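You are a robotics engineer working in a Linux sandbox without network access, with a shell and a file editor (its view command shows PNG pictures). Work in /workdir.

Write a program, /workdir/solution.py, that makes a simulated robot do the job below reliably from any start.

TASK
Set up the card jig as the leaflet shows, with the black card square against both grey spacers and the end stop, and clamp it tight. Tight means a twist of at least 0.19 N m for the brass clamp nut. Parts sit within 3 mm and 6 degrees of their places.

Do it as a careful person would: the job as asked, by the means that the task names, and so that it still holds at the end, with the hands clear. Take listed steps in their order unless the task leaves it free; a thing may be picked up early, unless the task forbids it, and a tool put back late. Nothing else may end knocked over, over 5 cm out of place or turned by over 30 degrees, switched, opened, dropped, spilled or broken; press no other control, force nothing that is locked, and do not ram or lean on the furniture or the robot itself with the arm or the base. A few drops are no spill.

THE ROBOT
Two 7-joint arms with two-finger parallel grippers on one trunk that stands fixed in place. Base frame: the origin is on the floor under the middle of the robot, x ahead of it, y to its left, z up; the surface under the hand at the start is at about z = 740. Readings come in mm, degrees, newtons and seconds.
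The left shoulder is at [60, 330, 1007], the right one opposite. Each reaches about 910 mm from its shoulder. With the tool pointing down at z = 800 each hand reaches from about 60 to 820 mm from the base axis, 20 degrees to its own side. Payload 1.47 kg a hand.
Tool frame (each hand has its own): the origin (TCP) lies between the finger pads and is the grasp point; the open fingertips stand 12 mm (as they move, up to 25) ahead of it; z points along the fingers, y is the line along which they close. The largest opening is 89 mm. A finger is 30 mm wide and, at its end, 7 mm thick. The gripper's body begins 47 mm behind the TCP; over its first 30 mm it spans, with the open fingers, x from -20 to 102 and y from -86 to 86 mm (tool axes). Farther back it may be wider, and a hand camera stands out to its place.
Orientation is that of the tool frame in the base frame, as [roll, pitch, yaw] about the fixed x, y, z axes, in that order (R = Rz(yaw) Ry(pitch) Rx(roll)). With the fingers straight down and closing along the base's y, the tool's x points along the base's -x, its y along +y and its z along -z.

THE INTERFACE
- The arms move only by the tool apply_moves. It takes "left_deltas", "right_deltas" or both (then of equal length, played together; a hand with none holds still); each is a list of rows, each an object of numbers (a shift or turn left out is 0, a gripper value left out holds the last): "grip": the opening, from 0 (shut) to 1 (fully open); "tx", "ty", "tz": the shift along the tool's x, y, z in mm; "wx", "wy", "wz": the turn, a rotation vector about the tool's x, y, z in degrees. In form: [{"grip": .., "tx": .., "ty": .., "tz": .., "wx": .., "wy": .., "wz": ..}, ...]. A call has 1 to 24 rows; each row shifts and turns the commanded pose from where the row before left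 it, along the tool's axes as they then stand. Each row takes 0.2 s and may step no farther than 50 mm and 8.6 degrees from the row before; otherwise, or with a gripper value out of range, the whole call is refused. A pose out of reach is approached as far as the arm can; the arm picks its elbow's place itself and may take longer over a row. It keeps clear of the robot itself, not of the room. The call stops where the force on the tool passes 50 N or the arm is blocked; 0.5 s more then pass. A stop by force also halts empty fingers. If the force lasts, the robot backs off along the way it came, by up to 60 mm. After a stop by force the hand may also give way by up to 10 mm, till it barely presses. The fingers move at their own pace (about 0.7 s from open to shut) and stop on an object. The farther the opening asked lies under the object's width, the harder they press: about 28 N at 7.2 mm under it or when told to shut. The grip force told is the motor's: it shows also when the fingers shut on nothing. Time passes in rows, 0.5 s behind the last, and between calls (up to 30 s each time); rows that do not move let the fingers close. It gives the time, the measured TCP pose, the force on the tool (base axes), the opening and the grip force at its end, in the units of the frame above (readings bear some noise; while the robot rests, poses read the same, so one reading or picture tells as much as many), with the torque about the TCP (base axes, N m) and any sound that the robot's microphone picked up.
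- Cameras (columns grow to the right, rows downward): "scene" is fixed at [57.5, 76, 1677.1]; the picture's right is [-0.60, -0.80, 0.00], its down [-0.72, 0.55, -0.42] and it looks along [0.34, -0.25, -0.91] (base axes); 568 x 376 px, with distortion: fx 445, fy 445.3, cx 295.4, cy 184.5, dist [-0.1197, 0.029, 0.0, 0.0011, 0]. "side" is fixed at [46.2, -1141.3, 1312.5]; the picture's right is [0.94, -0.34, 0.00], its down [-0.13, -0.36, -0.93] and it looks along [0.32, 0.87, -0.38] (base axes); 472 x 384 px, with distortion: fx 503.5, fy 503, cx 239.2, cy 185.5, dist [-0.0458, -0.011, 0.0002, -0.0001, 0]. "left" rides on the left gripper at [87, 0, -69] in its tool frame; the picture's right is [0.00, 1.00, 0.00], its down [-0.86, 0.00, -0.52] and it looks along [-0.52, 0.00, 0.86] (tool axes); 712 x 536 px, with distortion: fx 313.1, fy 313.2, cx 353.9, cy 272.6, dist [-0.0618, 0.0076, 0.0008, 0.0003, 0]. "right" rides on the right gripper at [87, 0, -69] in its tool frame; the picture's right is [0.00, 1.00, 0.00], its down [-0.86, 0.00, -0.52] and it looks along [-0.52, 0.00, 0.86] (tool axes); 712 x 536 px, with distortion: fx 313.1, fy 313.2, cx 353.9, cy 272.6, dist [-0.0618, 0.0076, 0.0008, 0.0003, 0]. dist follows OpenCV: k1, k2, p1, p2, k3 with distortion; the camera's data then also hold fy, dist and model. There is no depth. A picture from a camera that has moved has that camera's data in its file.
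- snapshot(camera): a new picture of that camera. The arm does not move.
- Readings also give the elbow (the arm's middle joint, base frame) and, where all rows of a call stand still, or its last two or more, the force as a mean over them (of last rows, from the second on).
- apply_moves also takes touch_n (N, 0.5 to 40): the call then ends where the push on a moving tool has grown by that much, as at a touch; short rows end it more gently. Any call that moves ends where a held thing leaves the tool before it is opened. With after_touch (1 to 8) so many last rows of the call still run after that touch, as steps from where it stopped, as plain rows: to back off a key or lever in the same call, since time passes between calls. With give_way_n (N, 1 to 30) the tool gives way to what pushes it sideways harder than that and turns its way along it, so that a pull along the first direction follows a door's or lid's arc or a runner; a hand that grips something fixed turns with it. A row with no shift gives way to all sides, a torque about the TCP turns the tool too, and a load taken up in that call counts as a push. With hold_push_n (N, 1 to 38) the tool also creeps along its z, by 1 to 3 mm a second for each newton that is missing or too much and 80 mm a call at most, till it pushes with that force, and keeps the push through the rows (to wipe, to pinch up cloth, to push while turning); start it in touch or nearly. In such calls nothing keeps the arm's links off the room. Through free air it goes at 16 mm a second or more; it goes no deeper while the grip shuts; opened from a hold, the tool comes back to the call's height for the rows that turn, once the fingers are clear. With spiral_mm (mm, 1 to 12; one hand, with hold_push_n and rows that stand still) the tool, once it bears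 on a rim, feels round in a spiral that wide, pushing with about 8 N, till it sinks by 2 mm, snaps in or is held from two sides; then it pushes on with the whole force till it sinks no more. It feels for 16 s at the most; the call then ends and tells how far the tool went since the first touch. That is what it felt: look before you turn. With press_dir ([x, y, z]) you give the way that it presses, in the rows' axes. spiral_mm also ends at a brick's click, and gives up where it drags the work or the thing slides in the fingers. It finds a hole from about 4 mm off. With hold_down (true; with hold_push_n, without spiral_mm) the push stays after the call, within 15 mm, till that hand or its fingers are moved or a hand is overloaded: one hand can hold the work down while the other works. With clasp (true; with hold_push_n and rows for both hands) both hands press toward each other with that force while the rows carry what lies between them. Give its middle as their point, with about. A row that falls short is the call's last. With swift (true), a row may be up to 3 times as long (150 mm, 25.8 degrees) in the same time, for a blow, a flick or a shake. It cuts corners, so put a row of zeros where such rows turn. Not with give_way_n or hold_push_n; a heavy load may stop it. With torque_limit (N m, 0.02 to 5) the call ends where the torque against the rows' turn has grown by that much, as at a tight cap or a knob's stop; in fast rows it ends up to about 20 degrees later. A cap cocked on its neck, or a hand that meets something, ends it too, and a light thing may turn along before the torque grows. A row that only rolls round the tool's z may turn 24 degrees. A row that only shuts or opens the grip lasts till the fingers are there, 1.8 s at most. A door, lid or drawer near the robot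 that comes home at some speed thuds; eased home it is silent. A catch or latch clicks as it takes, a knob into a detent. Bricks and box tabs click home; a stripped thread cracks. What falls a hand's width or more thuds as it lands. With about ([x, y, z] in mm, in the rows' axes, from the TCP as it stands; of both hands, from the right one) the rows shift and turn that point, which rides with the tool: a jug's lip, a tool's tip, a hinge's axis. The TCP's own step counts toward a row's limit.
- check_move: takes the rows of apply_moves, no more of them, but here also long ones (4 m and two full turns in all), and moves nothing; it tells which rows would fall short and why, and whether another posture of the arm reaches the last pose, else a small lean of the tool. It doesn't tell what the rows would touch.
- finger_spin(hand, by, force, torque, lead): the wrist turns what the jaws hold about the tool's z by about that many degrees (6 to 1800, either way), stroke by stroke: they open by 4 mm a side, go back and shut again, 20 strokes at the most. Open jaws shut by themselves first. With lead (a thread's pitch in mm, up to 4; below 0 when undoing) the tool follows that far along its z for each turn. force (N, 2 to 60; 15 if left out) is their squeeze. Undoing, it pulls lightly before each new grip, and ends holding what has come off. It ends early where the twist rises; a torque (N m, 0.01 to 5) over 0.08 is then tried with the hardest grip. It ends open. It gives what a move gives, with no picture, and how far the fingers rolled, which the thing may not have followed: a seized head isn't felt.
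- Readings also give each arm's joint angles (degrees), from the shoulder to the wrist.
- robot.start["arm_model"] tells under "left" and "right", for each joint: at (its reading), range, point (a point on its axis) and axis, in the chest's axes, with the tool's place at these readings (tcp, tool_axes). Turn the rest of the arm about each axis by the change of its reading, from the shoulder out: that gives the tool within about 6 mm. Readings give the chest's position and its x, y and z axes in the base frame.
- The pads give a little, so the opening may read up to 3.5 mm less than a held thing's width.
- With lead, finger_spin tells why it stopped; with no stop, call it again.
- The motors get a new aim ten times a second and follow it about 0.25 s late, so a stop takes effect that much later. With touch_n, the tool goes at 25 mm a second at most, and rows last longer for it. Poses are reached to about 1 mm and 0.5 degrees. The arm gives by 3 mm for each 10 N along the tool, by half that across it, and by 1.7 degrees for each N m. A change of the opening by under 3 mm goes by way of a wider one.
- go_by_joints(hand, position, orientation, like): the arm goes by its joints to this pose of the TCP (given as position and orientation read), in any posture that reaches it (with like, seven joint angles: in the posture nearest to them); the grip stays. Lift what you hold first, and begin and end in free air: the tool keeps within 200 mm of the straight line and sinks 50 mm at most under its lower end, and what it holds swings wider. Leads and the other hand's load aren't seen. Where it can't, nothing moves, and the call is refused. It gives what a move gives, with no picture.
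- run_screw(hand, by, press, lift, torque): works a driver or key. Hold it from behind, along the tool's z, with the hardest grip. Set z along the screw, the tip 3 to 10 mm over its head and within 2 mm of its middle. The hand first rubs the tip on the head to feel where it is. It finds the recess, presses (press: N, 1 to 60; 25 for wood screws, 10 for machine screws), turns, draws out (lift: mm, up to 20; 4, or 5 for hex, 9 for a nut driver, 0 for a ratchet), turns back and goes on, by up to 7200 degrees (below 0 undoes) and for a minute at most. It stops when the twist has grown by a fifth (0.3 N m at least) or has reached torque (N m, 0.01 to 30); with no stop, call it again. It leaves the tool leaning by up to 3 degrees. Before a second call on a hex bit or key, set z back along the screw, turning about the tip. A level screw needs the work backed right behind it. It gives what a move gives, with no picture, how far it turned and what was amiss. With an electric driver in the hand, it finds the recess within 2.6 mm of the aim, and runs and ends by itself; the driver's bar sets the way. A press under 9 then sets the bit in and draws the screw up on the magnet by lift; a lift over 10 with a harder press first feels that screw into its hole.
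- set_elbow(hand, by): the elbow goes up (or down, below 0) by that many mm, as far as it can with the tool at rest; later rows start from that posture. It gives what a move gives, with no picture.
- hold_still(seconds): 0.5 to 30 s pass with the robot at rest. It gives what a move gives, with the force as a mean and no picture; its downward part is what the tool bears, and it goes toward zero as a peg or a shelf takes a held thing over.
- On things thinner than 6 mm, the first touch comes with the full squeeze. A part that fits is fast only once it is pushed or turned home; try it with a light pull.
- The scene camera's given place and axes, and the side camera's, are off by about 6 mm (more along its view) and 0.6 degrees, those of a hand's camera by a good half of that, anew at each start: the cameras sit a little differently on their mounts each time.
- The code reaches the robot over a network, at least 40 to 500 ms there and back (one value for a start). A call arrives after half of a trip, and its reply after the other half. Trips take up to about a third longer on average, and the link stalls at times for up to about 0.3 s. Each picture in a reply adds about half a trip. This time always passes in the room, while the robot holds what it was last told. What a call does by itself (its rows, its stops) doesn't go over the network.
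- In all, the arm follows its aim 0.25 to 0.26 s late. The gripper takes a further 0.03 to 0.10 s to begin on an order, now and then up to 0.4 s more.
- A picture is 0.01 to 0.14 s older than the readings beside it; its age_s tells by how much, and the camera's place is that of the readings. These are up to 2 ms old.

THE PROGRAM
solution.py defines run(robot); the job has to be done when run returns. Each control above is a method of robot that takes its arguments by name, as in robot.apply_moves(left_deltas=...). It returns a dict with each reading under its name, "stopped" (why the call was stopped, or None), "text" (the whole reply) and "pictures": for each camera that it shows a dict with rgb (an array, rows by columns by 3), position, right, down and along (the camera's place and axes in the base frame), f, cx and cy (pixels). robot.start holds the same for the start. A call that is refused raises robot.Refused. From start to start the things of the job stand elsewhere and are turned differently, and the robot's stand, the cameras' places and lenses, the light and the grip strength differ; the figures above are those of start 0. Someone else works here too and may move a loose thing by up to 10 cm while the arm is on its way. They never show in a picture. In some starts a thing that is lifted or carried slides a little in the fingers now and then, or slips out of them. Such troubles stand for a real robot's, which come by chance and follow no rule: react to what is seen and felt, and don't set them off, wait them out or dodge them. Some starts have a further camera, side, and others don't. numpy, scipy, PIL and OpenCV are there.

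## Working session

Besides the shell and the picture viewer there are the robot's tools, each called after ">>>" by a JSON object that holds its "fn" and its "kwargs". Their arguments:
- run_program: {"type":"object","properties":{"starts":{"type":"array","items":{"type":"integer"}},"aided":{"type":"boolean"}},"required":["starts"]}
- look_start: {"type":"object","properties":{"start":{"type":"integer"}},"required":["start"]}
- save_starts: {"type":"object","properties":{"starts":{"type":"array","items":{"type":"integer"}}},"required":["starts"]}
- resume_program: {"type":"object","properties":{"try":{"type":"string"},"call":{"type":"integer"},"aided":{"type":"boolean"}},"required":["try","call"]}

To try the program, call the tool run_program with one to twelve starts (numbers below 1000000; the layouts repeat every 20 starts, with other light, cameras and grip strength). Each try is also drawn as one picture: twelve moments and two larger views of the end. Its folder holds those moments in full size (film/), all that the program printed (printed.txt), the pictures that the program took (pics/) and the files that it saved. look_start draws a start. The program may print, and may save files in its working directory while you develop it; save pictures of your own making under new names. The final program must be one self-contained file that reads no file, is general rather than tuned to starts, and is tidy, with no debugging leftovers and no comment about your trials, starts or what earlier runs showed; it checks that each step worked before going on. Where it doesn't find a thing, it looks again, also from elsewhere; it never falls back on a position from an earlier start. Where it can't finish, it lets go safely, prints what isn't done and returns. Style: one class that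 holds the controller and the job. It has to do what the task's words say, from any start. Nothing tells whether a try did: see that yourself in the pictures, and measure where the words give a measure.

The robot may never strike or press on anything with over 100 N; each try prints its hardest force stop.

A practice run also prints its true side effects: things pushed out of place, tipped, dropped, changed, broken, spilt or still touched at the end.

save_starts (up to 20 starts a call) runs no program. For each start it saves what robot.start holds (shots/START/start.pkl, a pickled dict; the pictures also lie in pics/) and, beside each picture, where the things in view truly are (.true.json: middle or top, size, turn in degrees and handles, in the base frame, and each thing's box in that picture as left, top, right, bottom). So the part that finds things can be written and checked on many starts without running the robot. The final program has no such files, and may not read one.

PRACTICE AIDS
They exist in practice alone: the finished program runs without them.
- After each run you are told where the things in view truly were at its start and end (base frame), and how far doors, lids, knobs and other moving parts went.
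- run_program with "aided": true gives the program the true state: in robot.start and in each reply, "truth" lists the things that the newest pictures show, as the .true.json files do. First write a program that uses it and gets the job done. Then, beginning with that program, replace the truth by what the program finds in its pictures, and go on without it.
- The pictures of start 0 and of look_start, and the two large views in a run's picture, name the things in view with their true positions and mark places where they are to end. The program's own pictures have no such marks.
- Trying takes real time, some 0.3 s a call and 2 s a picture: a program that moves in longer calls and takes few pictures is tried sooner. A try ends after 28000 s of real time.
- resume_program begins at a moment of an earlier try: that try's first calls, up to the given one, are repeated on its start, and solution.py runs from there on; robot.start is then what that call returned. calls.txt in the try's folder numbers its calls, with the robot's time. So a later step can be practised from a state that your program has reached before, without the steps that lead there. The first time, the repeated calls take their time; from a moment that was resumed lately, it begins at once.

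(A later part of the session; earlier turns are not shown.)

View /workdir/dev/a.png

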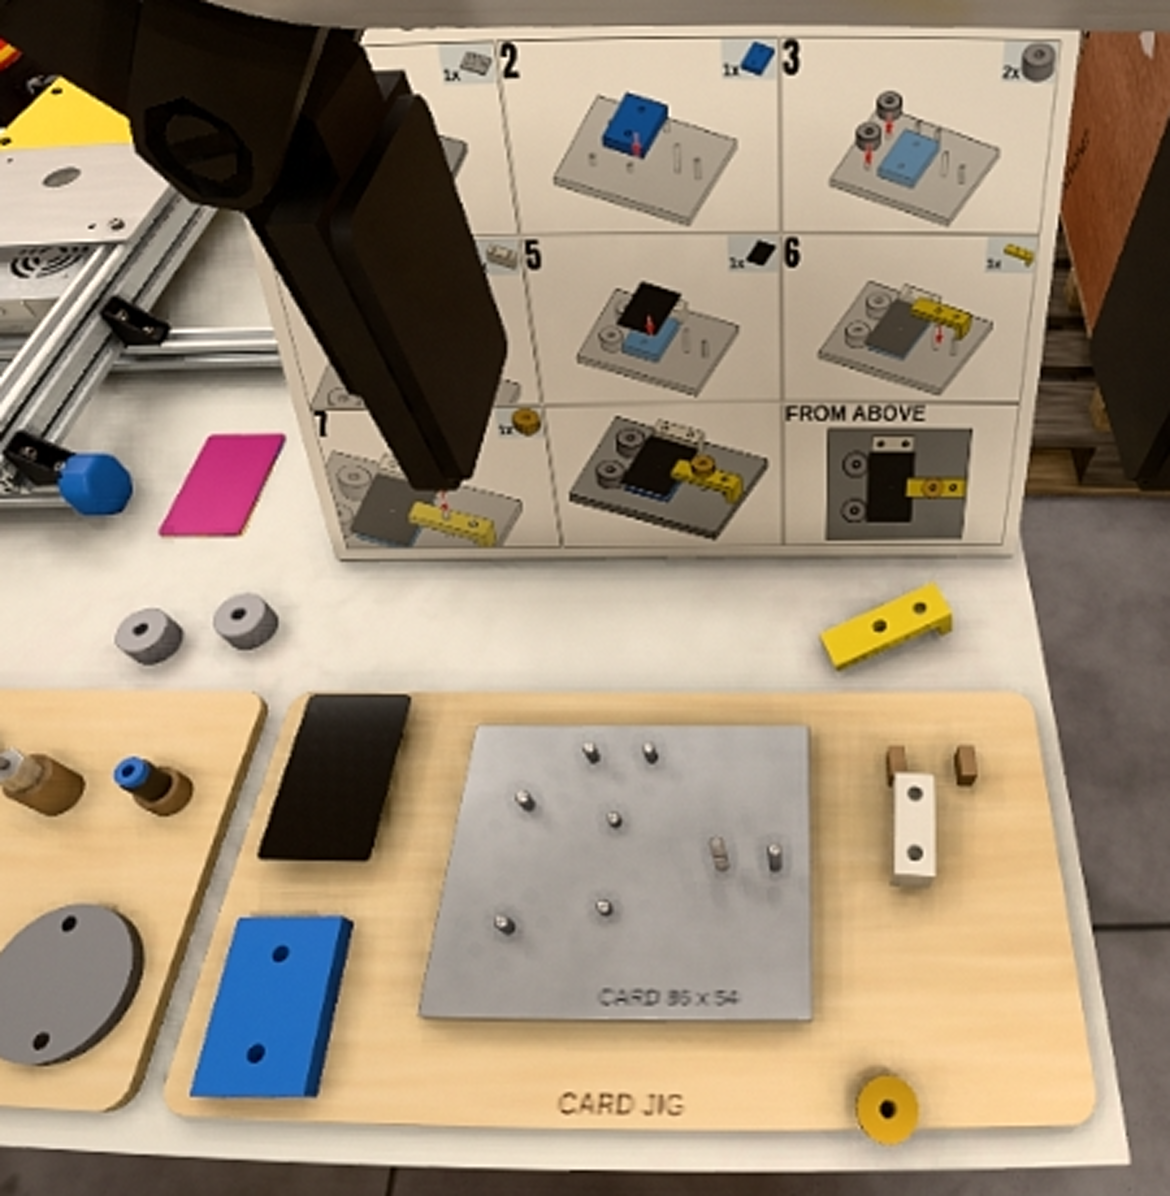

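View /workdir/dev/m0.png

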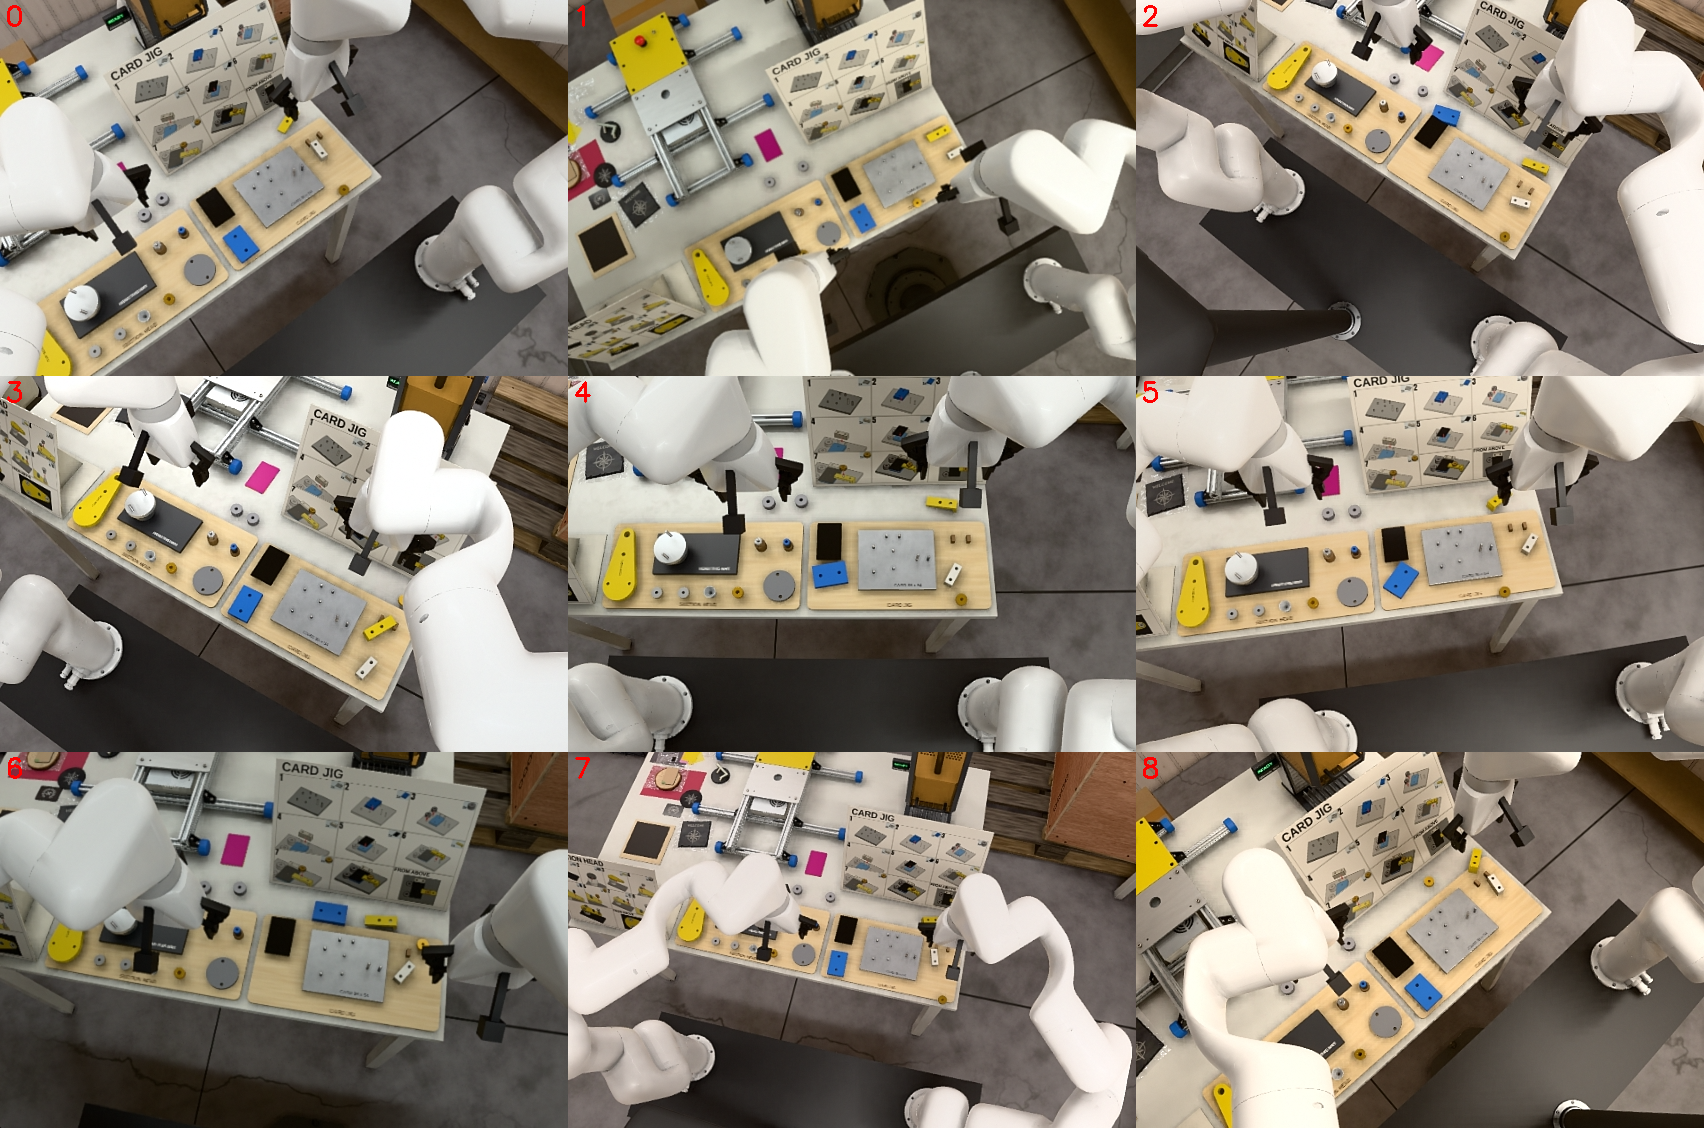

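```bash
cd /workdir; cat > dev/base.py <<'E'
import numpy as np, cv2, pickle, time
from scipy.spatial.transform import Rotation as Rot

def down(yaw=0.0, lean=0.0):
    return Rot.from_euler('z', yaw, degrees=True).as_matrix() @ np.diag([-1.,1,-1]) @ Rot.from_euler('y', lean, degrees=True).as_matrix()

class B:
    def __init__(s, robot):
        s.r=robot; s.last=robot.start; s.n=0
    def pose(s,h):
        return np.array(s.last[h+'_position'],float), Rot.from_euler('xyz', s.last[h+'_orientation'], degrees=True).as_matrix()
    def rows(s,h,p,R,grip=None,step=45,turn=8,frm=None):
        p0,R0=frm or s.pose(h)
        p=np.array(p,float)
        rv=Rot.from_matrix(R0.T@R).as_rotvec()
        n=max(1,int(np.ceil(max(np.linalg.norm(p-p0)/step,np.degrees(np.linalg.norm(rv))/turn))))
        out=[]
        for i in range(n):
            Ri=R0@Rot.from_rotvec(rv*i/n).as_matrix()
            d=Ri.T@(p-p0)/n; w=np.degrees(rv)/n
            r=dict(tx=d[0],ty=d[1],tz=d[2],wx=w[0],wy=w[1],wz=w[2])
            r={k:float(v) for k,v in r.items()}
            if grip is not None: r['grip']=float(grip)
            out.append(r)
        return out
    def go(s,h,p,R,grip=None,step=45,turn=8,**kw):
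        rows=s.rows(h,p,R,grip,step,turn)
        for i in range(0,len(rows),24):
            s.last=s.r.apply_moves(**{h+'_deltas':rows[i:i+24]},**kw)
            if s.last['stopped']: break
        q,Q=s.pose(h)
        print('go',h,np.round(p,1),'->',q,'err',np.round(q-p,2),'rot',np.round(Rot.from_matrix(Q@R.T).as_rotvec(degrees=True),2),s.last['stopped'],'F',s.last[h+'_contact_force'],'w',s.last[h+'_width'],list(s.last.get('pictures',{})),'t',s.last['time_s'])
        return s.last
    def snap(s,c,name):
        r=s.r.snapshot(camera=c)
        pic=r['pictures'][c]
        d=dict(pic=pic,read={k:v for k,v in s.last.items() if k!='pictures'},snapkeys={k:v for k,v in r.items() if k!='pictures'})
        pickle.dump(d,open(f'{name}.pkl','wb'))
        return pic
E
cat dev/base.py > solution.py; cat >> solution.py <<'E'
def run(robot):
    b=B(robot)
    print([x for x in dir(robot) if not x.startswith('_')])
    r=b.go('right',[500,-150,960],down(0,25))
    print(r['text'])
    b.snap('right','leaf1')
    r=b.go('right',[480,-80,900],down(0,25))
    b.snap('right','leaf2')
    r=b.go('right',[480,-220,900],down(0,25))
    b.snap('right','leaf3')
    for i,(p,y,l) in enumerate([([470,-150,860],0,0),([440,-150,830],0,0),([420,-150,830],60,0),([420,-150,830],-60,0),([420,-150,830],-90,0),([480,-150,840],0,-25),([470,-20,830],0,0),([420,-20,830],60,0),([470,-280,830],0,0),([500,-277,800],0,0)]):
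        b.go('right',p,down(y,l))
        b.snap('right',f'pl{i}')
    print(robot.snapshot(camera='scene')['text'])
E
```

```text
(no output)
```

>>> {"fn": "run_program", "kwargs": {"starts": [0], "aided": true}}

```text
start 0: the program ran to its end; ended at 32 s after 27 calls; force stops 0; side effects: none; picture: runs/002_start0/film.png
truly, at the start (base frame, mm): riser block middle [359.0, -3.0, 754.0], turned -88.0 degrees; end stop middle [437.0, -280.0, 758.0], turned 176.0 degrees; grey spacer middle [549.0, 136.0, 748.0], turned 4.0 degrees; grey spacer middle [559.0, 82.0, 748.0], turned 3.0 degrees; metal card middle [463.0, -5.0, 760.0], turned -90.0 degrees; toe clamp middle [553.0, -277.0, 745.0], turned -69.0 degrees; brass clamp nut middle [322.0, -262.0, 755.0], turned 23.0 degrees; cup stem middle [455.0, 145.0, 770.0], turned -90.0 degrees; hose fitting middle [455.0, 85.0, 765.0], turned -90.0 degrees; guide bush middle [347.0, 185.0, 758.0], turned -90.0 degrees; flange disc middle [365.0, 100.0, 752.0], turned -80.0 degrees; suction cup middle [347.0, 245.0, 759.0], turned -90.0 degrees; flange stand middle [437.0, 288.0, 787.0], turned -90.0 degrees; suction head board middle [415.0, 275.0, 755.0], turned -90.0 degrees; jig plate middle [422.0, -151.0, 771.0], turned -90.0 degrees; steel flange nut middle [347.0, 305.0, 755.0], turned -90.0 degrees
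truly, at the end (base frame, mm): riser block middle [359.0, -3.0, 754.0], turned -88.0 degrees; end stop middle [437.0, -280.0, 758.0], turned 176.0 degrees; grey spacer middle [549.0, 136.0, 748.0], turned 4.0 degrees; grey spacer middle [559.0, 82.0, 748.0], turned 3.0 degrees; metal card middle [463.0, -5.0, 760.0], turned -90.0 degrees; toe clamp middle [553.0, -277.0, 745.0], turned -69.0 degrees; brass clamp nut middle [322.0, -262.0, 755.0], turned 23.0 degrees; jig plate middle [422.0, -151.0, 771.0], turned -90.0 degrees; card jig board middle [415.0, -155.0, 751.0], turned -90.0 degrees; filter plug middle [570.0, -341.0, 628.0], turned 0.0 degrees; card jig leaflet middle [696.0, -155.0, 864.0], turned -90.0 degrees; cup stem middle [455.0, 145.0, 770.0], turned -90.0 degrees; hose fitting middle [455.0, 85.0, 765.0], turned -90.0 degrees; guide bush middle [347.0, 185.0, 758.0], turned -90.0 degrees; flange disc middle [365.0, 100.0, 752.0], turned -80.0 degrees; suction cup middle [347.0, 245.0, 759.0], turned -90.0 degrees
00 -150  960] -> [ 498.9 -148.8  959.6] err [-1.1  1.2 -0.4] rot [-0.18  0.   -0.12] None F [0.2, 0.0, -0.8] w 88.8 [] t 2.5
time_s: 2.5
left_position: [435.7, 155.8, 1019.6]
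left_orientation: [180.0, 0.0, 180.0]
left_contact_force: [0.3, 0.7, -1.0]
left_moment: [0.0, 0.05, 0.02]
left_width: 88.8
left_grasp_force: 0.1
left_joint angles: [39.7, -12.6, -13.5, 121.2, -3.1, 71.1, -152.5]
left_elbow: [57.0, 347.1, 1301.5]
right_position: [498.9, -148.8, 959.6]
right_orientation: [-179.8, -25.0, 179.8]
right_contact_force: [0.2, 0.0, -0.8]
right_moment: [0.0, -0.01, -0.02]
right_width: 88.8
right_grasp_force: 0.0
right_joint angles: [54.5, 28.2, -46.5, 88.2, 23.2, 97.6, -174.9]
right_elbow: [194.1, -213.2, 1246.8]
right joints allow a turn about the tool's z of: [360.0, 0.0]
chest position: [0.1, 0.0, 1006.9]
chest axes: [[1.0, 0.0, 0.0], [0.0, 1.0, 0.0], [0.0, 0.0, 1.0]]
go right [480 -80 900] -> [480.7 -81.9 900.3] err [ 0.7 -1.9  0.3] rot [0.18 0.   0.02] None F [0.3, 0.3, -0.5] w 88.8 [] t 4.6
go right [ 480 -220  900] -> [ 480.9 -219.2  899.2] err [ 0.9  0.8 -0.8] rot [0.18 0.   0.02] None F [-1.0, -0.3, -0.1] w 88.8 [] t 6.8
go right [ 470 -150  860] -> [ 468.6 -150.6  861.7] err [-1.4 -0.6  1.7] rot [-0.1  0.2  0.3] None F [-0.9, -0.7, 0.2] w 88.8 [] t 9.1
go right [ 440 -150  830] -> [ 439.9 -150.7  830.9] err [-0.1 -0.7  0.9] rot [-0.4 -0.3 -0.2] None F [0.2, 0.3, 0.4] w 88.8 [] t 10.0
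go right [ 420 -150  830] -> [ 421.5 -149.3  829.1] err [ 1.5  0.7 -0.9] rot [ 0.48 -0.16  0.2 ] None F [0.4, -0.2, -0.8] w 88.8 [] t 14.2
go right [ 420 -150  830] -> [ 419.9 -150.   829.8] err [-0.1  0.  -0.2] rot [-0.32  0.16 -0.1 ] None F [-0.4, -0.8, 0.8] w 88.8 [] t 18.1
go right [ 420 -150  830] -> [ 419.7 -149.   829.7] err [-0.3  1.  -0.3] rot [ 0.   0.1 -0. ] None F [-0.9, -0.1, -0.5] w 88.8 [] t 19.8
go right [ 480 -150  840] -> [ 480.1 -150.4  840.7] err [ 0.1 -0.4  0.7] rot [ 0.36 -0.    0.17] None F [-0.2, 0.4, -0.8] w 88.8 [] t 22.8
go right [470 -20 830] -> [470.9 -17.7 830.6] err [0.9 2.3 0.6] rot [-0.4 -0.1 -0.3] None F [1.3, 0.5, -1.2] w 88.8 [] t 24.3
go right [420 -20 830] -> [419.8 -21.  828.9] err [-0.2 -1.  -1.1] rot [ 0.09 -0.05  0.  ] None F [0.5, -0.2, -0.1] w 88.8 [] t 26.6
go right [ 470 -280  830] -> [ 470.1 -283.3  827.7] err [ 0.1 -3.3 -2.3] rot [-0.   0.2  0.2] None F [0.0, -0.2, -0.7] w 88.8 [] t 29.7
go right [ 500 -277  800] -> [ 497.1 -276.   803. ] err [-2.9  1.   3. ] rot [0.1 0.  0.1] None F [0.0, -0.5, -0.7] w 88.8 [] t 31.4
taken
```

```bash
cd /workdir; ls runs/002_start0 runs/002_start0/*/ | head -80; cat runs/002_start0/calls.txt | cut -c1-200 | head; cat > dev/v.py <<'E'
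import pickle,sys,cv2,numpy as np
# v.py out scale cols files...
out,sc,cols=sys.argv[1],float(sys.argv[2]),int(sys.argv[3])
ims=[]
for f in sys.argv[4:]:
    im=pickle.load(open(f,'rb'))['pic']['rgb'][:,:,::-1] if f.endswith('pkl') else cv2.imread(f)
    im=cv2.resize(np.ascontiguousarray(im[::-1,::-1]),None,fx=sc,fy=sc,interpolation=cv2.INTER_CUBIC if sc>1 else cv2.INTER_AREA)
    cv2.putText(im,f.split('/')[-1],(5,20),0,0.6,(0,0,255),2); ims.append(im)
while len(ims)%cols: ims.append(ims[0]*0)
cv2.imwrite(out,np.vstack([np.hstack(ims[i:i+cols]) for i in range(0,len(ims),cols)]))
E
R=runs/002_start0; F=$(dirname $(find $R -name leaf1.pkl)); echo $F; python dev/v.py dev/a.png 1.2 2 $F/leaf2.pkl $F/leaf3.pkl;  python dev/v.py dev/b.png 0.8 3 $F/pl[0-8].pkl
```

```text
runs/002_start0:
calls.txt
film
film.png
leaf1.pkl
leaf2.pkl
leaf3.pkl
pics
pl0.pkl
pl1.pkl
pl2.pkl
pl3.pkl
pl4.pkl
pl5.pkl
pl6.pkl
pl7.pkl
pl8.pkl
pl9.pkl
printed.txt
solution.py

runs/002_start0/film/:
00_0s.png
01_7s.png
02_7s.png
03_14s.png
04_14s.png
05_20s.png
06_20s.png
07_27s.png
08_27s.png
09_32s.png
10_32s.png
11_32s.png

runs/002_start0/pics/:
000_left.json
000_left.png
000_right.json
000_right.png
000_scene.json
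000_scene.png
000_side.json
000_side.png
002_right.json
002_right.png
004_right.json
004_right.png
007_right.json
007_right.png
009_right.json
009_right.png
011_right.json
011_right.png
014_right.json
014_right.png
016_right.json
016_right.png
019_right.json
019_right.png
021_right.json
021_right.png
023_right.json
023_right.png
026_right.json
026_right.png
028_right.json
028_right.png
030_right.json
030_right.png
031_scene.json
031_scene.png
1 2.5 s apply_moves
2 2.6 s snapshot
3 4.6 s apply_moves
4 4.6 s snapshot
5 6.8 s apply_moves
6 6.9 s snapshot
7 9.1 s apply_moves
8 9.2 s snapshot
9 10.0 s apply_moves
10 10.1 s snapshot
runs/002_start0
```

View /workdir/dev/a.png

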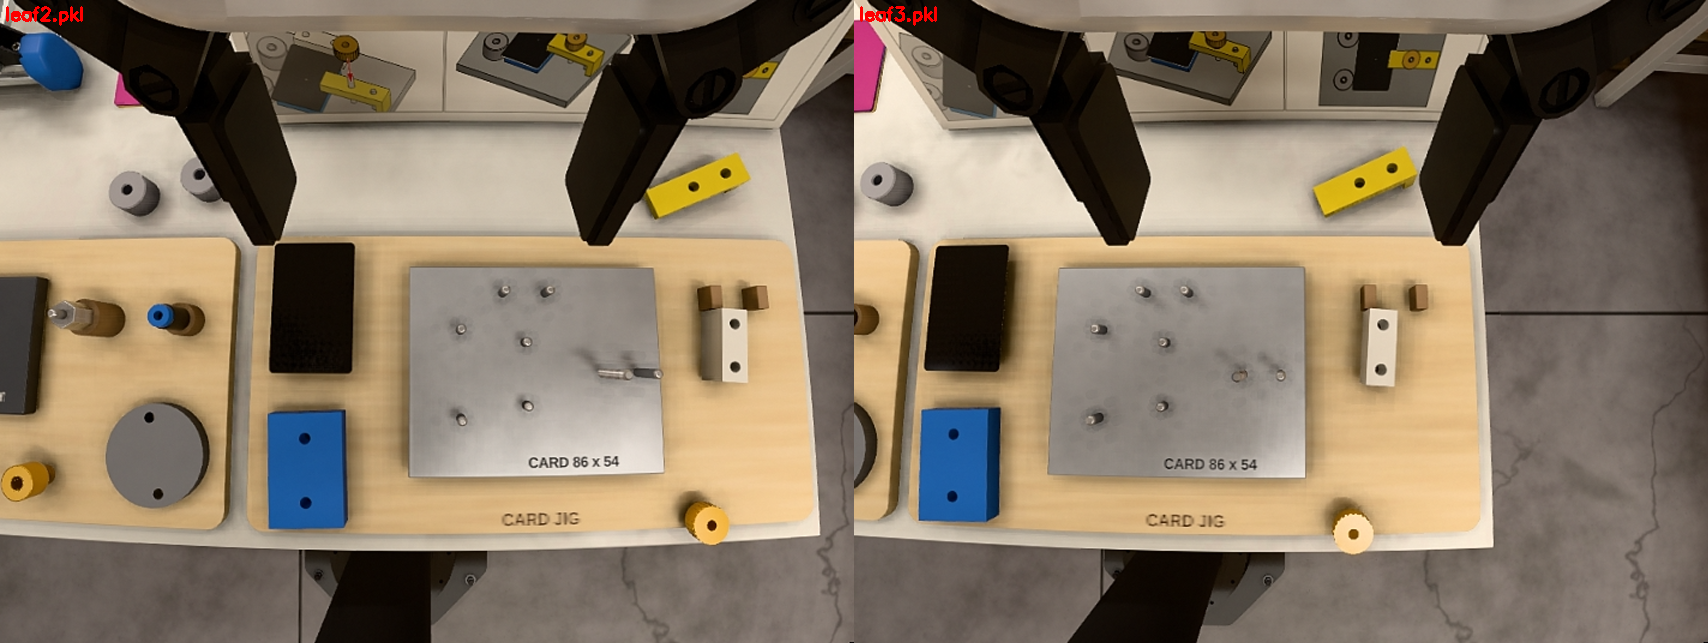

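View /workdir/dev/b.png

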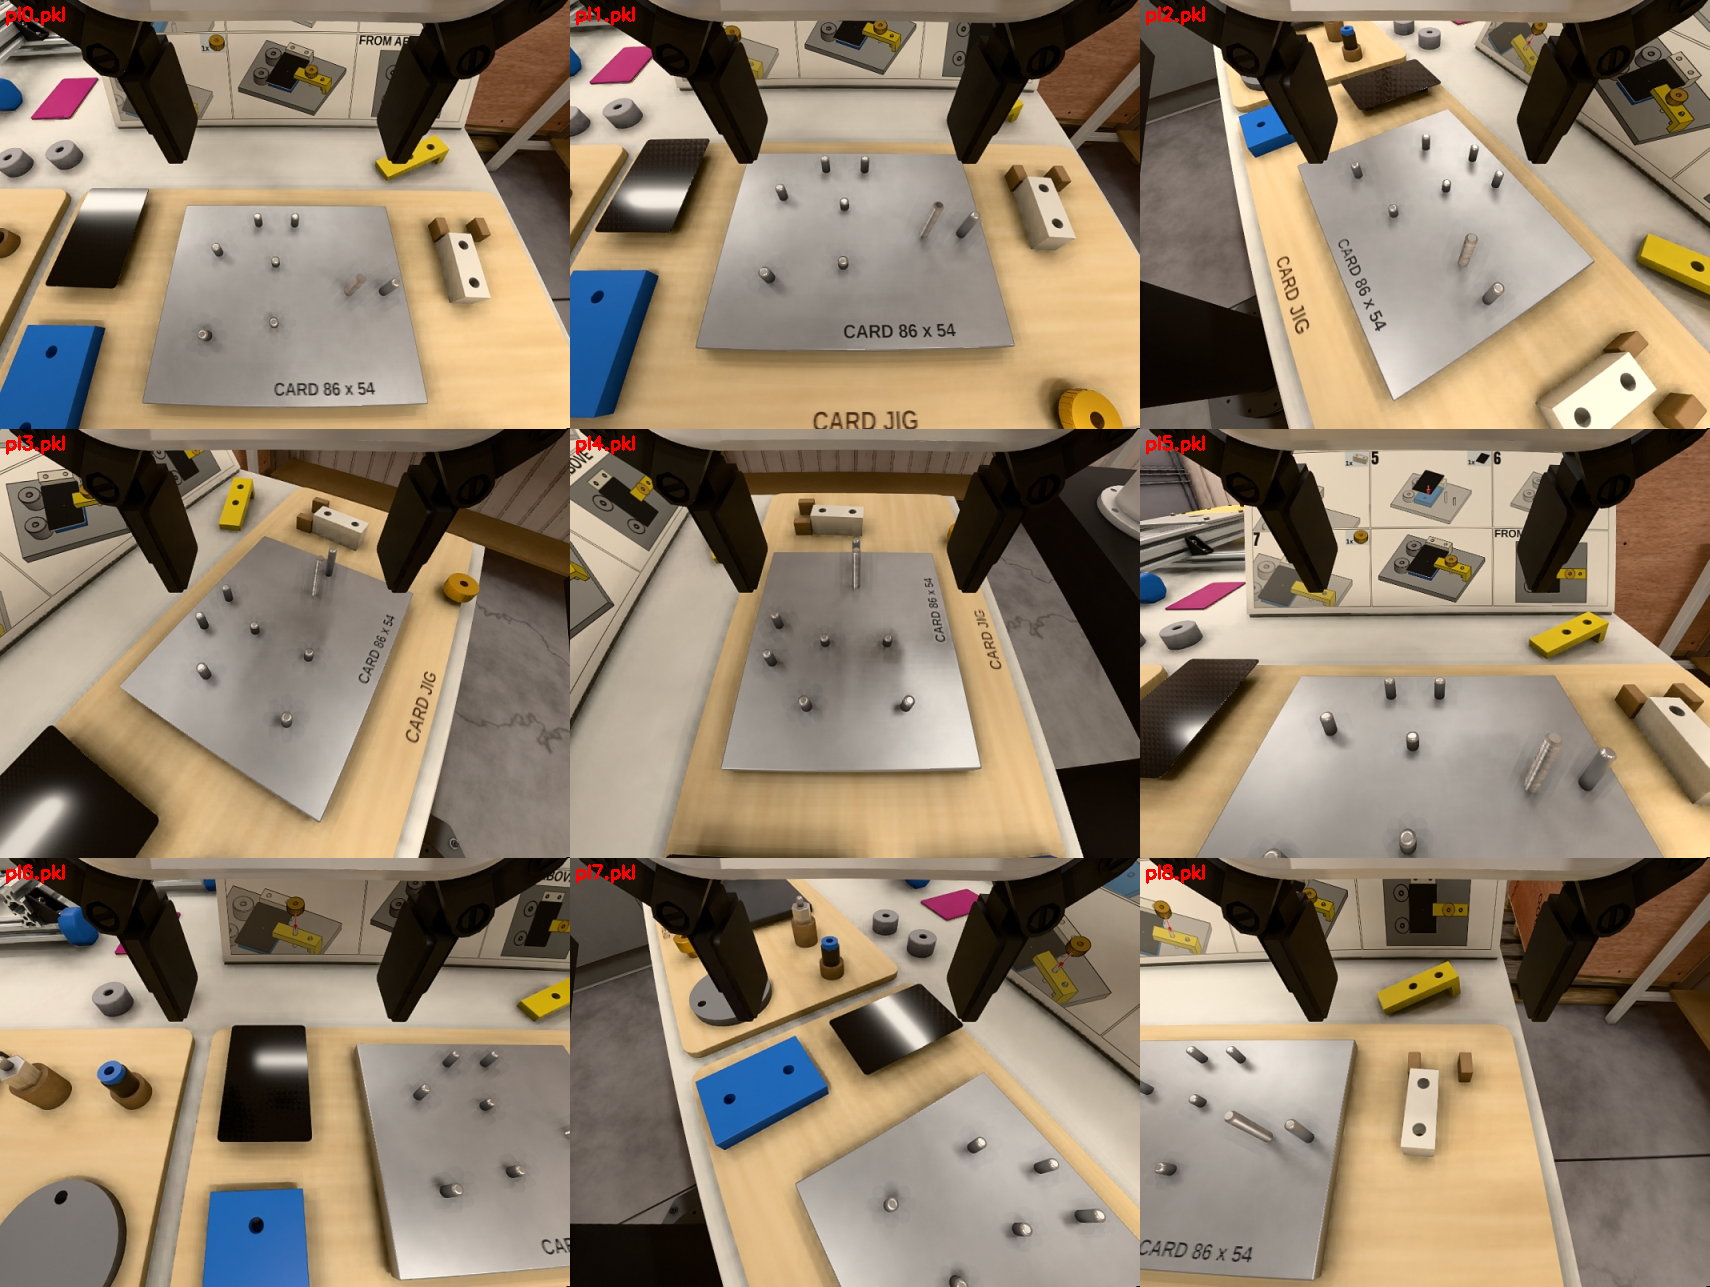

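```bash
cd /workdir; cat > dev/cam.py <<'E'
import numpy as np, cv2, pickle
from scipy.spatial.transform import Rotation as Rot
class Cam:
    def __init__(s,pic,corr=None):
        s.rgb=pic['rgb']; s.p=np.array(pic['position'],float)
        R=np.array([pic['right'],pic['down'],pic['along']],float).T
        u,_,v=np.linalg.svd(R); s.R=u@v
        if corr is not None:
            s.p=s.p+s.R@corr[:3]; s.R=s.R@Rot.from_rotvec(corr[3:6],degrees=True).as_matrix()
        s.fx,s.fy,s.cx,s.cy=pic['f'],pic['fy'],pic['cx'],pic['cy']; s.d=np.array(pic['dist'],float)
    def proj(s,P):
        q=(np.asarray(P,float)-s.p)@s.R
        z=np.maximum(q[...,2],1e-3); x=q[...,0]/z; y=q[...,1]/z
        r2=np.minimum(x*x+y*y,4); k1,k2,p1,p2,k3=s.d
        k=1+k1*r2+k2*r2**2+k3*r2**3
        return np.stack([s.fx*(x*k+2*p1*x*y+p2*(r2+2*x*x))+s.cx, s.fy*(y*k+p1*(r2+2*y*y)+2*p2*x*y)+s.cy],-1)
    def ray(s,uv):
        uv=np.asarray(uv,float)
        K=np.array([[s.fx,0,s.cx],[0,s.fy,s.cy],[0,0,1]])
        n=cv2.undistortPointsIter(uv.reshape(-1,1,2),K,s.d,None,None,(3,30,1e-8)).reshape(-1,2)
        d=np.c_[n,np.ones(len(n))]@s.R.T
        return (d/np.linalg.norm(d,axis=1,keepdims=True)).reshape(uv.shape[:-1]+(3,))
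    def hit(s,uv,z):
        d=s.ray(uv); return s.p+d*((z-s.p[2])/d[...,2:3])
    def ortho(s,c,z,half,res,e1=(0,-1,0),e2=(-1,0,0)):
        hw,hh=half if np.ndim(half) else (half,half)
        u=np.arange(-hw,hw+1e-6,res); v=np.arange(-hh,hh+1e-6,res)
        U,V=np.meshgrid(u,v)
        P=np.array([c[0],c[1],z])+U[...,None]*np.array(e1)+V[...,None]*np.array(e2)
        m=s.proj(P).astype(np.float32)
        return cv2.remap(s.rgb,m[...,0],m[...,1],cv2.INTER_CUBIC)
def load(f,corr=None):
    return Cam(pickle.load(open(f,'rb'))['pic'],corr)
E
cat > dev/t1.py <<'E'
from cam import *
R='../runs/002_start0/'
ims=[]
for n in ['leaf2','pl0','pl1','pl2','pl3','pl4']:
    c=load(R+n+'.pkl'); o=c.ortho((422.5,-151),758,(95,80),1/3)
    ims.append(o[:,:,::-1])
cv2.imwrite('a.png',np.vstack([np.hstack(ims[:3]),np.hstack(ims[3:])]))
d=pickle.load(open(R+'pl0.pkl','rb')); print({k:v for k,v in d['pic'].items() if k!='rgb'}); print(d['snapkeys'].keys()); print(d['read'].keys())
for n in ['leaf2','pl0','pl1','pl2','pl3','pl4','pl5']:
    d=pickle.load(open(R+n+'.pkl','rb')); c=Cam(d['pic']); r=d['read']
    T=Rot.from_euler('xyz',r['right_orientation'],degrees=True).as_matrix()
    print(np.round(T.T@(c.p-r['right_position']),2),np.round(Rot.from_matrix(T.T@c.R).as_euler('xyz',degrees=True),2), r['right_joint angles'])
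E
cd dev; python t1.py
```

```text
{'position': array([ 381.5, -151.8,  931.8]), 'right': array([-3.5e-03,  1.0e+00, -8.0e-04]), 'down': array([0.8576, 0.0034, 0.5143]), 'along': array([ 0.5143,  0.0012, -0.8576]), 'f': 313.1, 'cx': 353.9, 'cy': 272.6, 'fy': 313.2, 'dist': array([-0.0618,  0.0076,  0.0008,  0.0003,  0.    ]), 'model': 'radial', 'age_s': 0.04}
dict_keys(['stopped', 'text', 'taken', 'truth'])
dict_keys(['stopped', 'text', 'time_s', 'left_position', 'left_orientation', 'left_contact_force', 'left_moment', 'left_width', 'left_grasp_force', 'left_joint angles', 'left_elbow', 'right_position', 'right_orientation', 'right_contact_force', 'right_moment', 'right_width', 'right_grasp_force', 'right_joint angles', 'right_elbow', "right joints allow a turn about the tool's z of", 'chest position', 'chest axes', 'truth'])
[ 87.35  -0.87 -69.72] [-3.111e+01  9.000e-02  9.010e+01] [59.2, 32.2, -43.2, 92.1, 28.1, 89.8, -170.7]
[ 87.35  -0.87 -69.79] [-3.115e+01  6.000e-02  9.010e+01] [44.3, 4.4, -20.7, 130.7, 2.1, 45.4, -158.2]
[ 87.24  -1.09 -69.45] [-3.101e+01  2.000e-02  9.011e+01] [45.1, 3.5, -19.6, 138.0, 1.1, 38.6, -155.1]
[ 8.758e+01 -2.000e-02 -6.987e+01] [-31.16   0.1   90.13] [-61.1, 44.1, 90.2, 137.3, -54.8, 57.8, -174.2]
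[ 85.76  -0.28 -70.  ] [-3.102e+01 -6.000e-02  9.025e+01] [-60.3, 15.8, 86.5, 140.4, -24.5, 41.6, -75.0]
[ 85.6   -0.12 -69.8 ] [-3.106e+01 -6.000e-02  9.011e+01] [-58.9, 8.9, 85.1, 141.2, -14.0, 39.1, -52.8]
[ 86.3   -0.91 -70.26] [-3.108e+01 -1.000e-02  9.015e+01] [-58.0, 9.0, 78.8, 144.5, -61.1, 18.6, -105.1]
```

View /workdir/dev/a.png

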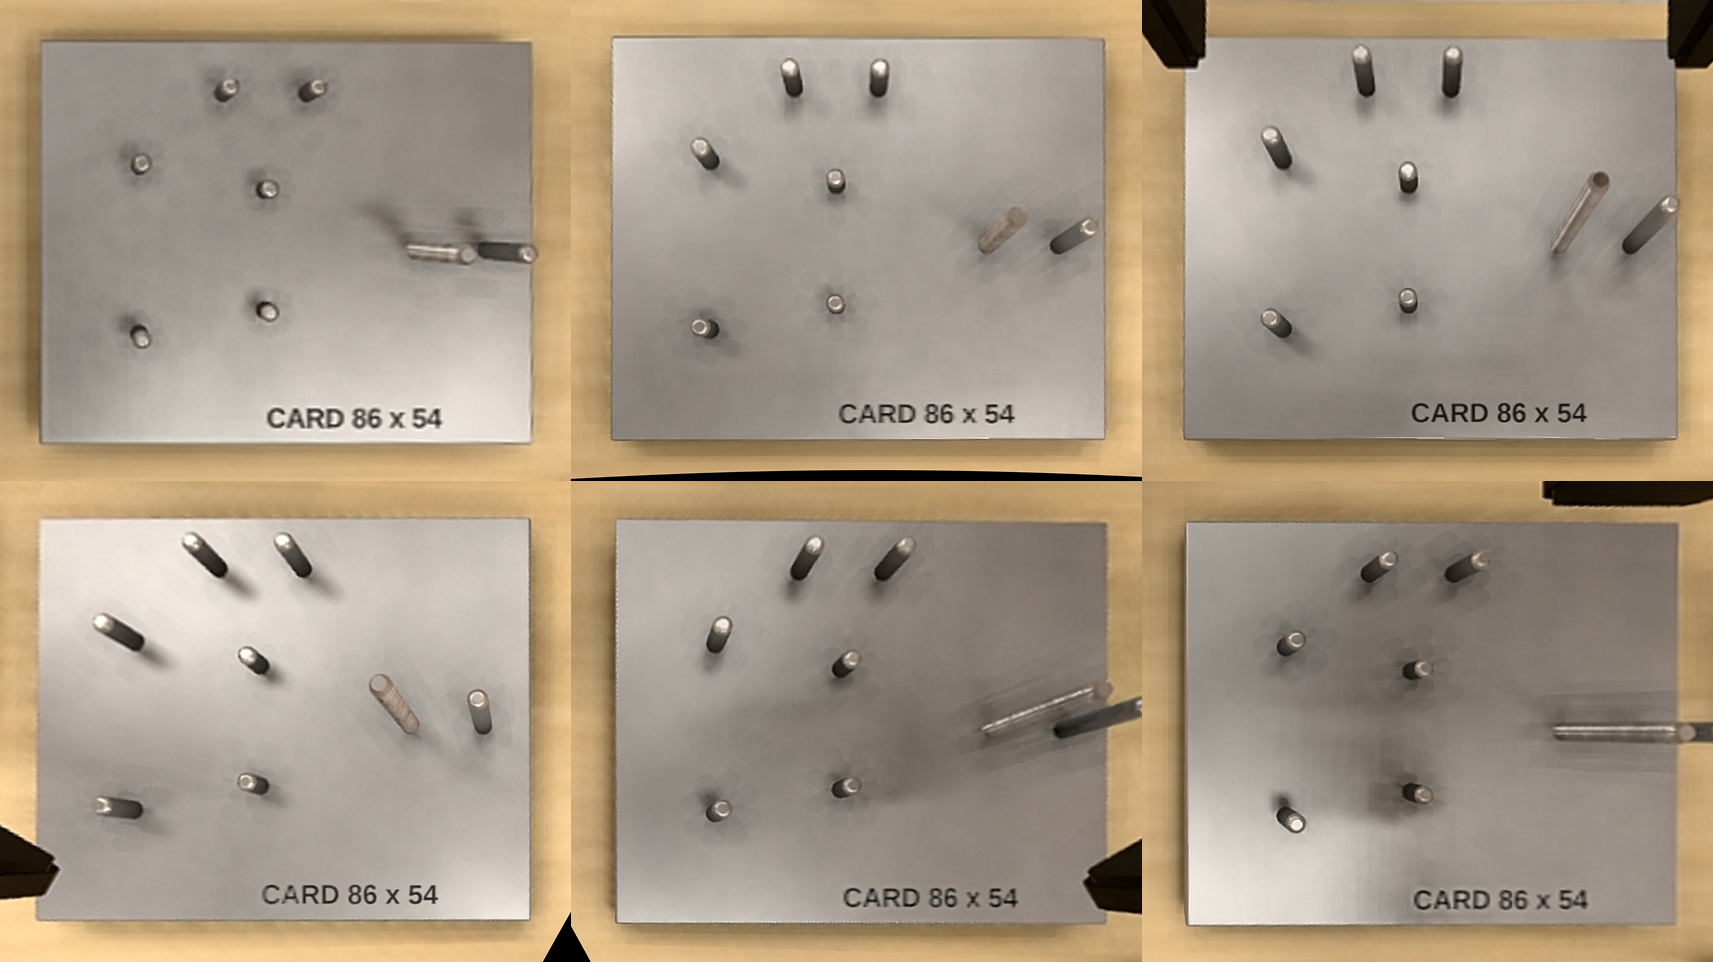

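```bash
cd /workdir; cat dev/base.py > solution.py; cat >> solution.py <<'E'
def run(robot):
    b=B(robot)
    p,R=b.pose('right')
    def mv(q,Q,snap=True,**kw):
        nonlocal p,R
        rows=b.rows('right',q,Q,frm=(p,R))
        b.last=robot.apply_moves(right_deltas=rows,**kw)
        p,R=np.array(q,float),Q
        m,M=b.pose('right')
        s=''
        if snap:
            pic=robot.snapshot(camera='right')['pictures']['right']
            C=np.array([pic['right'],pic['down'],pic['along']]).T
            s=f"cam-cmd {np.round(R.T@(pic['position']-p),2)} {np.round(Rot.from_matrix(R.T@C).as_euler('xyz',degrees=True),2)} cam-meas {np.round(M.T@(pic['position']-m),2)}"
        print(q,'meas-cmd',np.round(m-p,2),np.round(Rot.from_matrix(M@R.T).as_rotvec(degrees=True),2),s,b.last['time_s'],b.last['right_joint angles'])
    mv([440,-150,850],down(0))
    mv([440,-150,850],down(0))
    mv([440,-150,850],down(0))
    b.last=robot.hold_still(seconds=2); print(b.pose('right')[0])
    mv([441,-150,850],down(0))
    mv([442,-150,850],down(0))
    mv([443,-150,850],down(0))
    mv([440,-150,850],down(0))
    mv([440,-150,830],down(0))
    mv([440,-150,810],down(0))
    mv([440,-150,850],down(0))
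    mv([440,-100,850],down(0))
    mv([440,-150,850],down(0))
    mv([440,-150,850],down(-45))
    mv([440,-150,850],down(-90))
    mv([440,-150,850],down(-135))
    mv([440,-150,850],down(0))
    mv([440,-150,850],down(45))
    mv([440,-150,850],down(90))
    mv([440,-150,850],down(0))
    print(robot.check_move(right_deltas=[dict(wz=-90)])['text'])
    print(robot.check_move(right_deltas=[dict(wz=90)])['text'])
    print(robot.check_move(right_deltas=[dict(ty=500,tx=-200)]))
    print(b.last['truth'][:2] if 'truth' in b.last else None)
E
```

```text
(no output)
```

>>> {"fn": "run_program", "kwargs": {"starts": [0]}}

```text
start 0: the program ran to its end; ended at 32 s after 42 calls; force stops 0; side effects: none; picture: runs/003_start0/film.png
truly, at the start (base frame, mm): riser block middle [359.0, -3.0, 754.0], turned -88.0 degrees; end stop middle [437.0, -280.0, 758.0], turned 176.0 degrees; grey spacer middle [549.0, 136.0, 748.0], turned 4.0 degrees; grey spacer middle [559.0, 82.0, 748.0], turned 3.0 degrees; metal card middle [463.0, -5.0, 760.0], turned -90.0 degrees; toe clamp middle [553.0, -277.0, 745.0], turned -69.0 degrees; brass clamp nut middle [322.0, -262.0, 755.0], turned 23.0 degrees; cup stem middle [455.0, 145.0, 770.0], turned -90.0 degrees; hose fitting middle [455.0, 85.0, 765.0], turned -90.0 degrees; guide bush middle [347.0, 185.0, 758.0], turned -90.0 degrees; flange disc middle [365.0, 100.0, 752.0], turned -80.0 degrees; suction cup middle [347.0, 245.0, 759.0], turned -90.0 degrees; flange stand middle [437.0, 288.0, 787.0], turned -90.0 degrees; suction head board middle [415.0, 275.0, 755.0], turned -90.0 degrees; jig plate middle [422.0, -151.0, 771.0], turned -90.0 degrees; steel flange nut middle [347.0, 305.0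, 755.0], turned -90.0 degrees
truly, at the end (base frame, mm): riser block middle [359.0, -3.0, 754.0], turned -88.0 degrees; end stop middle [437.0, -280.0, 758.0], turned 176.0 degrees; grey spacer middle [549.0, 136.0, 748.0], turned 4.0 degrees; grey spacer middle [559.0, 82.0, 748.0], turned 3.0 degrees; metal card middle [463.0, -5.0, 760.0], turned -90.0 degrees; toe clamp middle [553.0, -277.0, 745.0], turned -69.0 degrees; brass clamp nut middle [322.0, -262.0, 755.0], turned 23.0 degrees; jig plate middle [422.0, -151.0, 771.0], turned -90.0 degrees; card jig board middle [415.0, -155.0, 751.0], turned -90.0 degrees; cup stem middle [455.0, 145.0, 770.0], turned -90.0 degrees; card jig leaflet middle [696.0, -155.0, 864.0], turned -90.0 degrees; hose fitting middle [455.0, 85.0, 765.0], turned -90.0 degrees; guide bush middle [347.0, 185.0, 758.0], turned -90.0 degrees; flange disc middle [365.0, 100.0, 752.0], turned -80.0 degrees; suction cup middle [347.0, 245.0, 759.0], turned -90.0 degrees; flange stand middle [437.0, 288.0, 787.0], turned -90.0 degrees
 -170.7]
[440, -150, 850] meas-cmd [-0.4  1.4  1.8] [0. 0. 0.] cam-cmd [ 87.1   0.4 -71.8] [-3.107e+01  8.000e-02  9.016e+01] cam-meas [ 86.7  -1.  -70. ] 12.6 [93.9, 2.2, -68.4, 136.8, 3.0, 42.5, -156.7]
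[440, -100, 850] meas-cmd [ 0.9 -0.6  2.3] [-0.2  0.1 -0.1] cam-cmd [ 85.9  -1.  -72.7] [-3.099e+01 -6.000e-02  9.022e+01] cam-meas [ 86.92  -0.8  -70.25] 13.8 [92.2, 10.4, -61.8, 131.3, 13.0, 44.7, -158.5]
[440, -150, 850] meas-cmd [ 0.2 -0.1 -0.1] [-0.   0.1 -0. ] cam-cmd [ 86.6  -1.  -69.8] [-3.099e+01  9.000e-02  9.018e+01] cam-meas [ 86.92  -0.9  -69.75] 14.9 [91.1, 2.6, -65.9, 136.8, 3.7, 42.3, -157.5]
[440, -150, 850] meas-cmd [-0.3 -0.4 -0.1] [-0.    0.14  0.  ] cam-cmd [ 85.84  -1.27 -69.9 ] [-3.094e+01 -6.000e-02  9.011e+01] cam-meas [ 86.04  -0.9  -69.85] 16.8 [97.8, 3.2, -72.6, 136.9, 4.7, 42.3, -113.3]
[440, -150, 850] meas-cmd [ 0.2 -0.3 -0.1] [ 0.1  0.1 -0.2] cam-cmd [ 85.4   0.4 -69.8] [-30.97  -0.12  90.23] cam-meas [ 85.82  -0.22 -69.75] 18.6 [103.8, 5.3, -78.7, 136.8, 8.0, 42.5, -70.6]
[440, -150, 850] meas-cmd [-0.3 -0.2 -0.4] [ 0.14 -0.   -0.1 ] cam-cmd [ 85.49   0.49 -69.5 ] [-30.96  -0.22  90.13] cam-meas [ 85.97   0.29 -69.75] 20.5 [110.2, 12.6, -85.4, 136.5, 18.5, 43.9, -33.5]
[440, -150, 850] meas-cmd [ 0.6 -0.2  0.3] [0.2 0.  0.1] cam-cmd [ 86.4  -1.3 -70.3] [-31.06   0.22  90.06] cam-meas [ 87.   -0.7 -70. ] 24.6 [89.6, 2.4, -64.4, 136.8, 3.4, 42.2, -157.4]
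[440, -150, 850] meas-cmd [-1.   0.1 -0.6] [0.14 0.   0.3 ] cam-cmd [ 88.39  -0.28 -69.  ] [-31.2    0.15  89.92] cam-meas [ 87.63  -0.48 -69.75] 26.8 [118.9, -23.9, -92.0, 135.5, -32.7, 48.4, -175.5]
[440, -150, 850] meas-cmd [ 0.2 -0.8 -0.1] [ 1.00e-01 -1.00e-02 -1.61e+01] cam-cmd [ 85.1  24.3 -69.7] [-3.1300e+01 -2.0000e-02  1.0626e+02] cam-meas [ 87.67   0.16 -69.95] 28.5 [131.1, -104.2, -69.8, 129.6, -88.5, 114.4, -175.4]
[440, -150, 850] meas-cmd [ 0.5 -0.6  1.5] [ -0.13  -0.18 -16.4 ] cam-cmd [ 82.9  22.8 -71.2] [-3.1330e+01 -7.0000e-02  1.0646e+02] cam-meas [ 86.37  -1.22 -70.  ] 31.6 [128.0, -93.6, -74.1, 129.6, -82.8, 104.7, -85.7]
every row is in reach
every row is in reach
{'stopped': None, 'text': 'right hand would fall short: row 1 (row 1: joint 1 at its end (1 is at the shoulder); short by 291.0 mm and 0.0 degrees; no clear posture reaches the last pose from here)', 'right hand would fall short': 'row 1 (row 1: joint 1 at its end (1 is at the shoulder); short by 291.0 mm and 0.0 degrees; no clear posture reaches the last pose from here)', 'pictures': {}}
None
```

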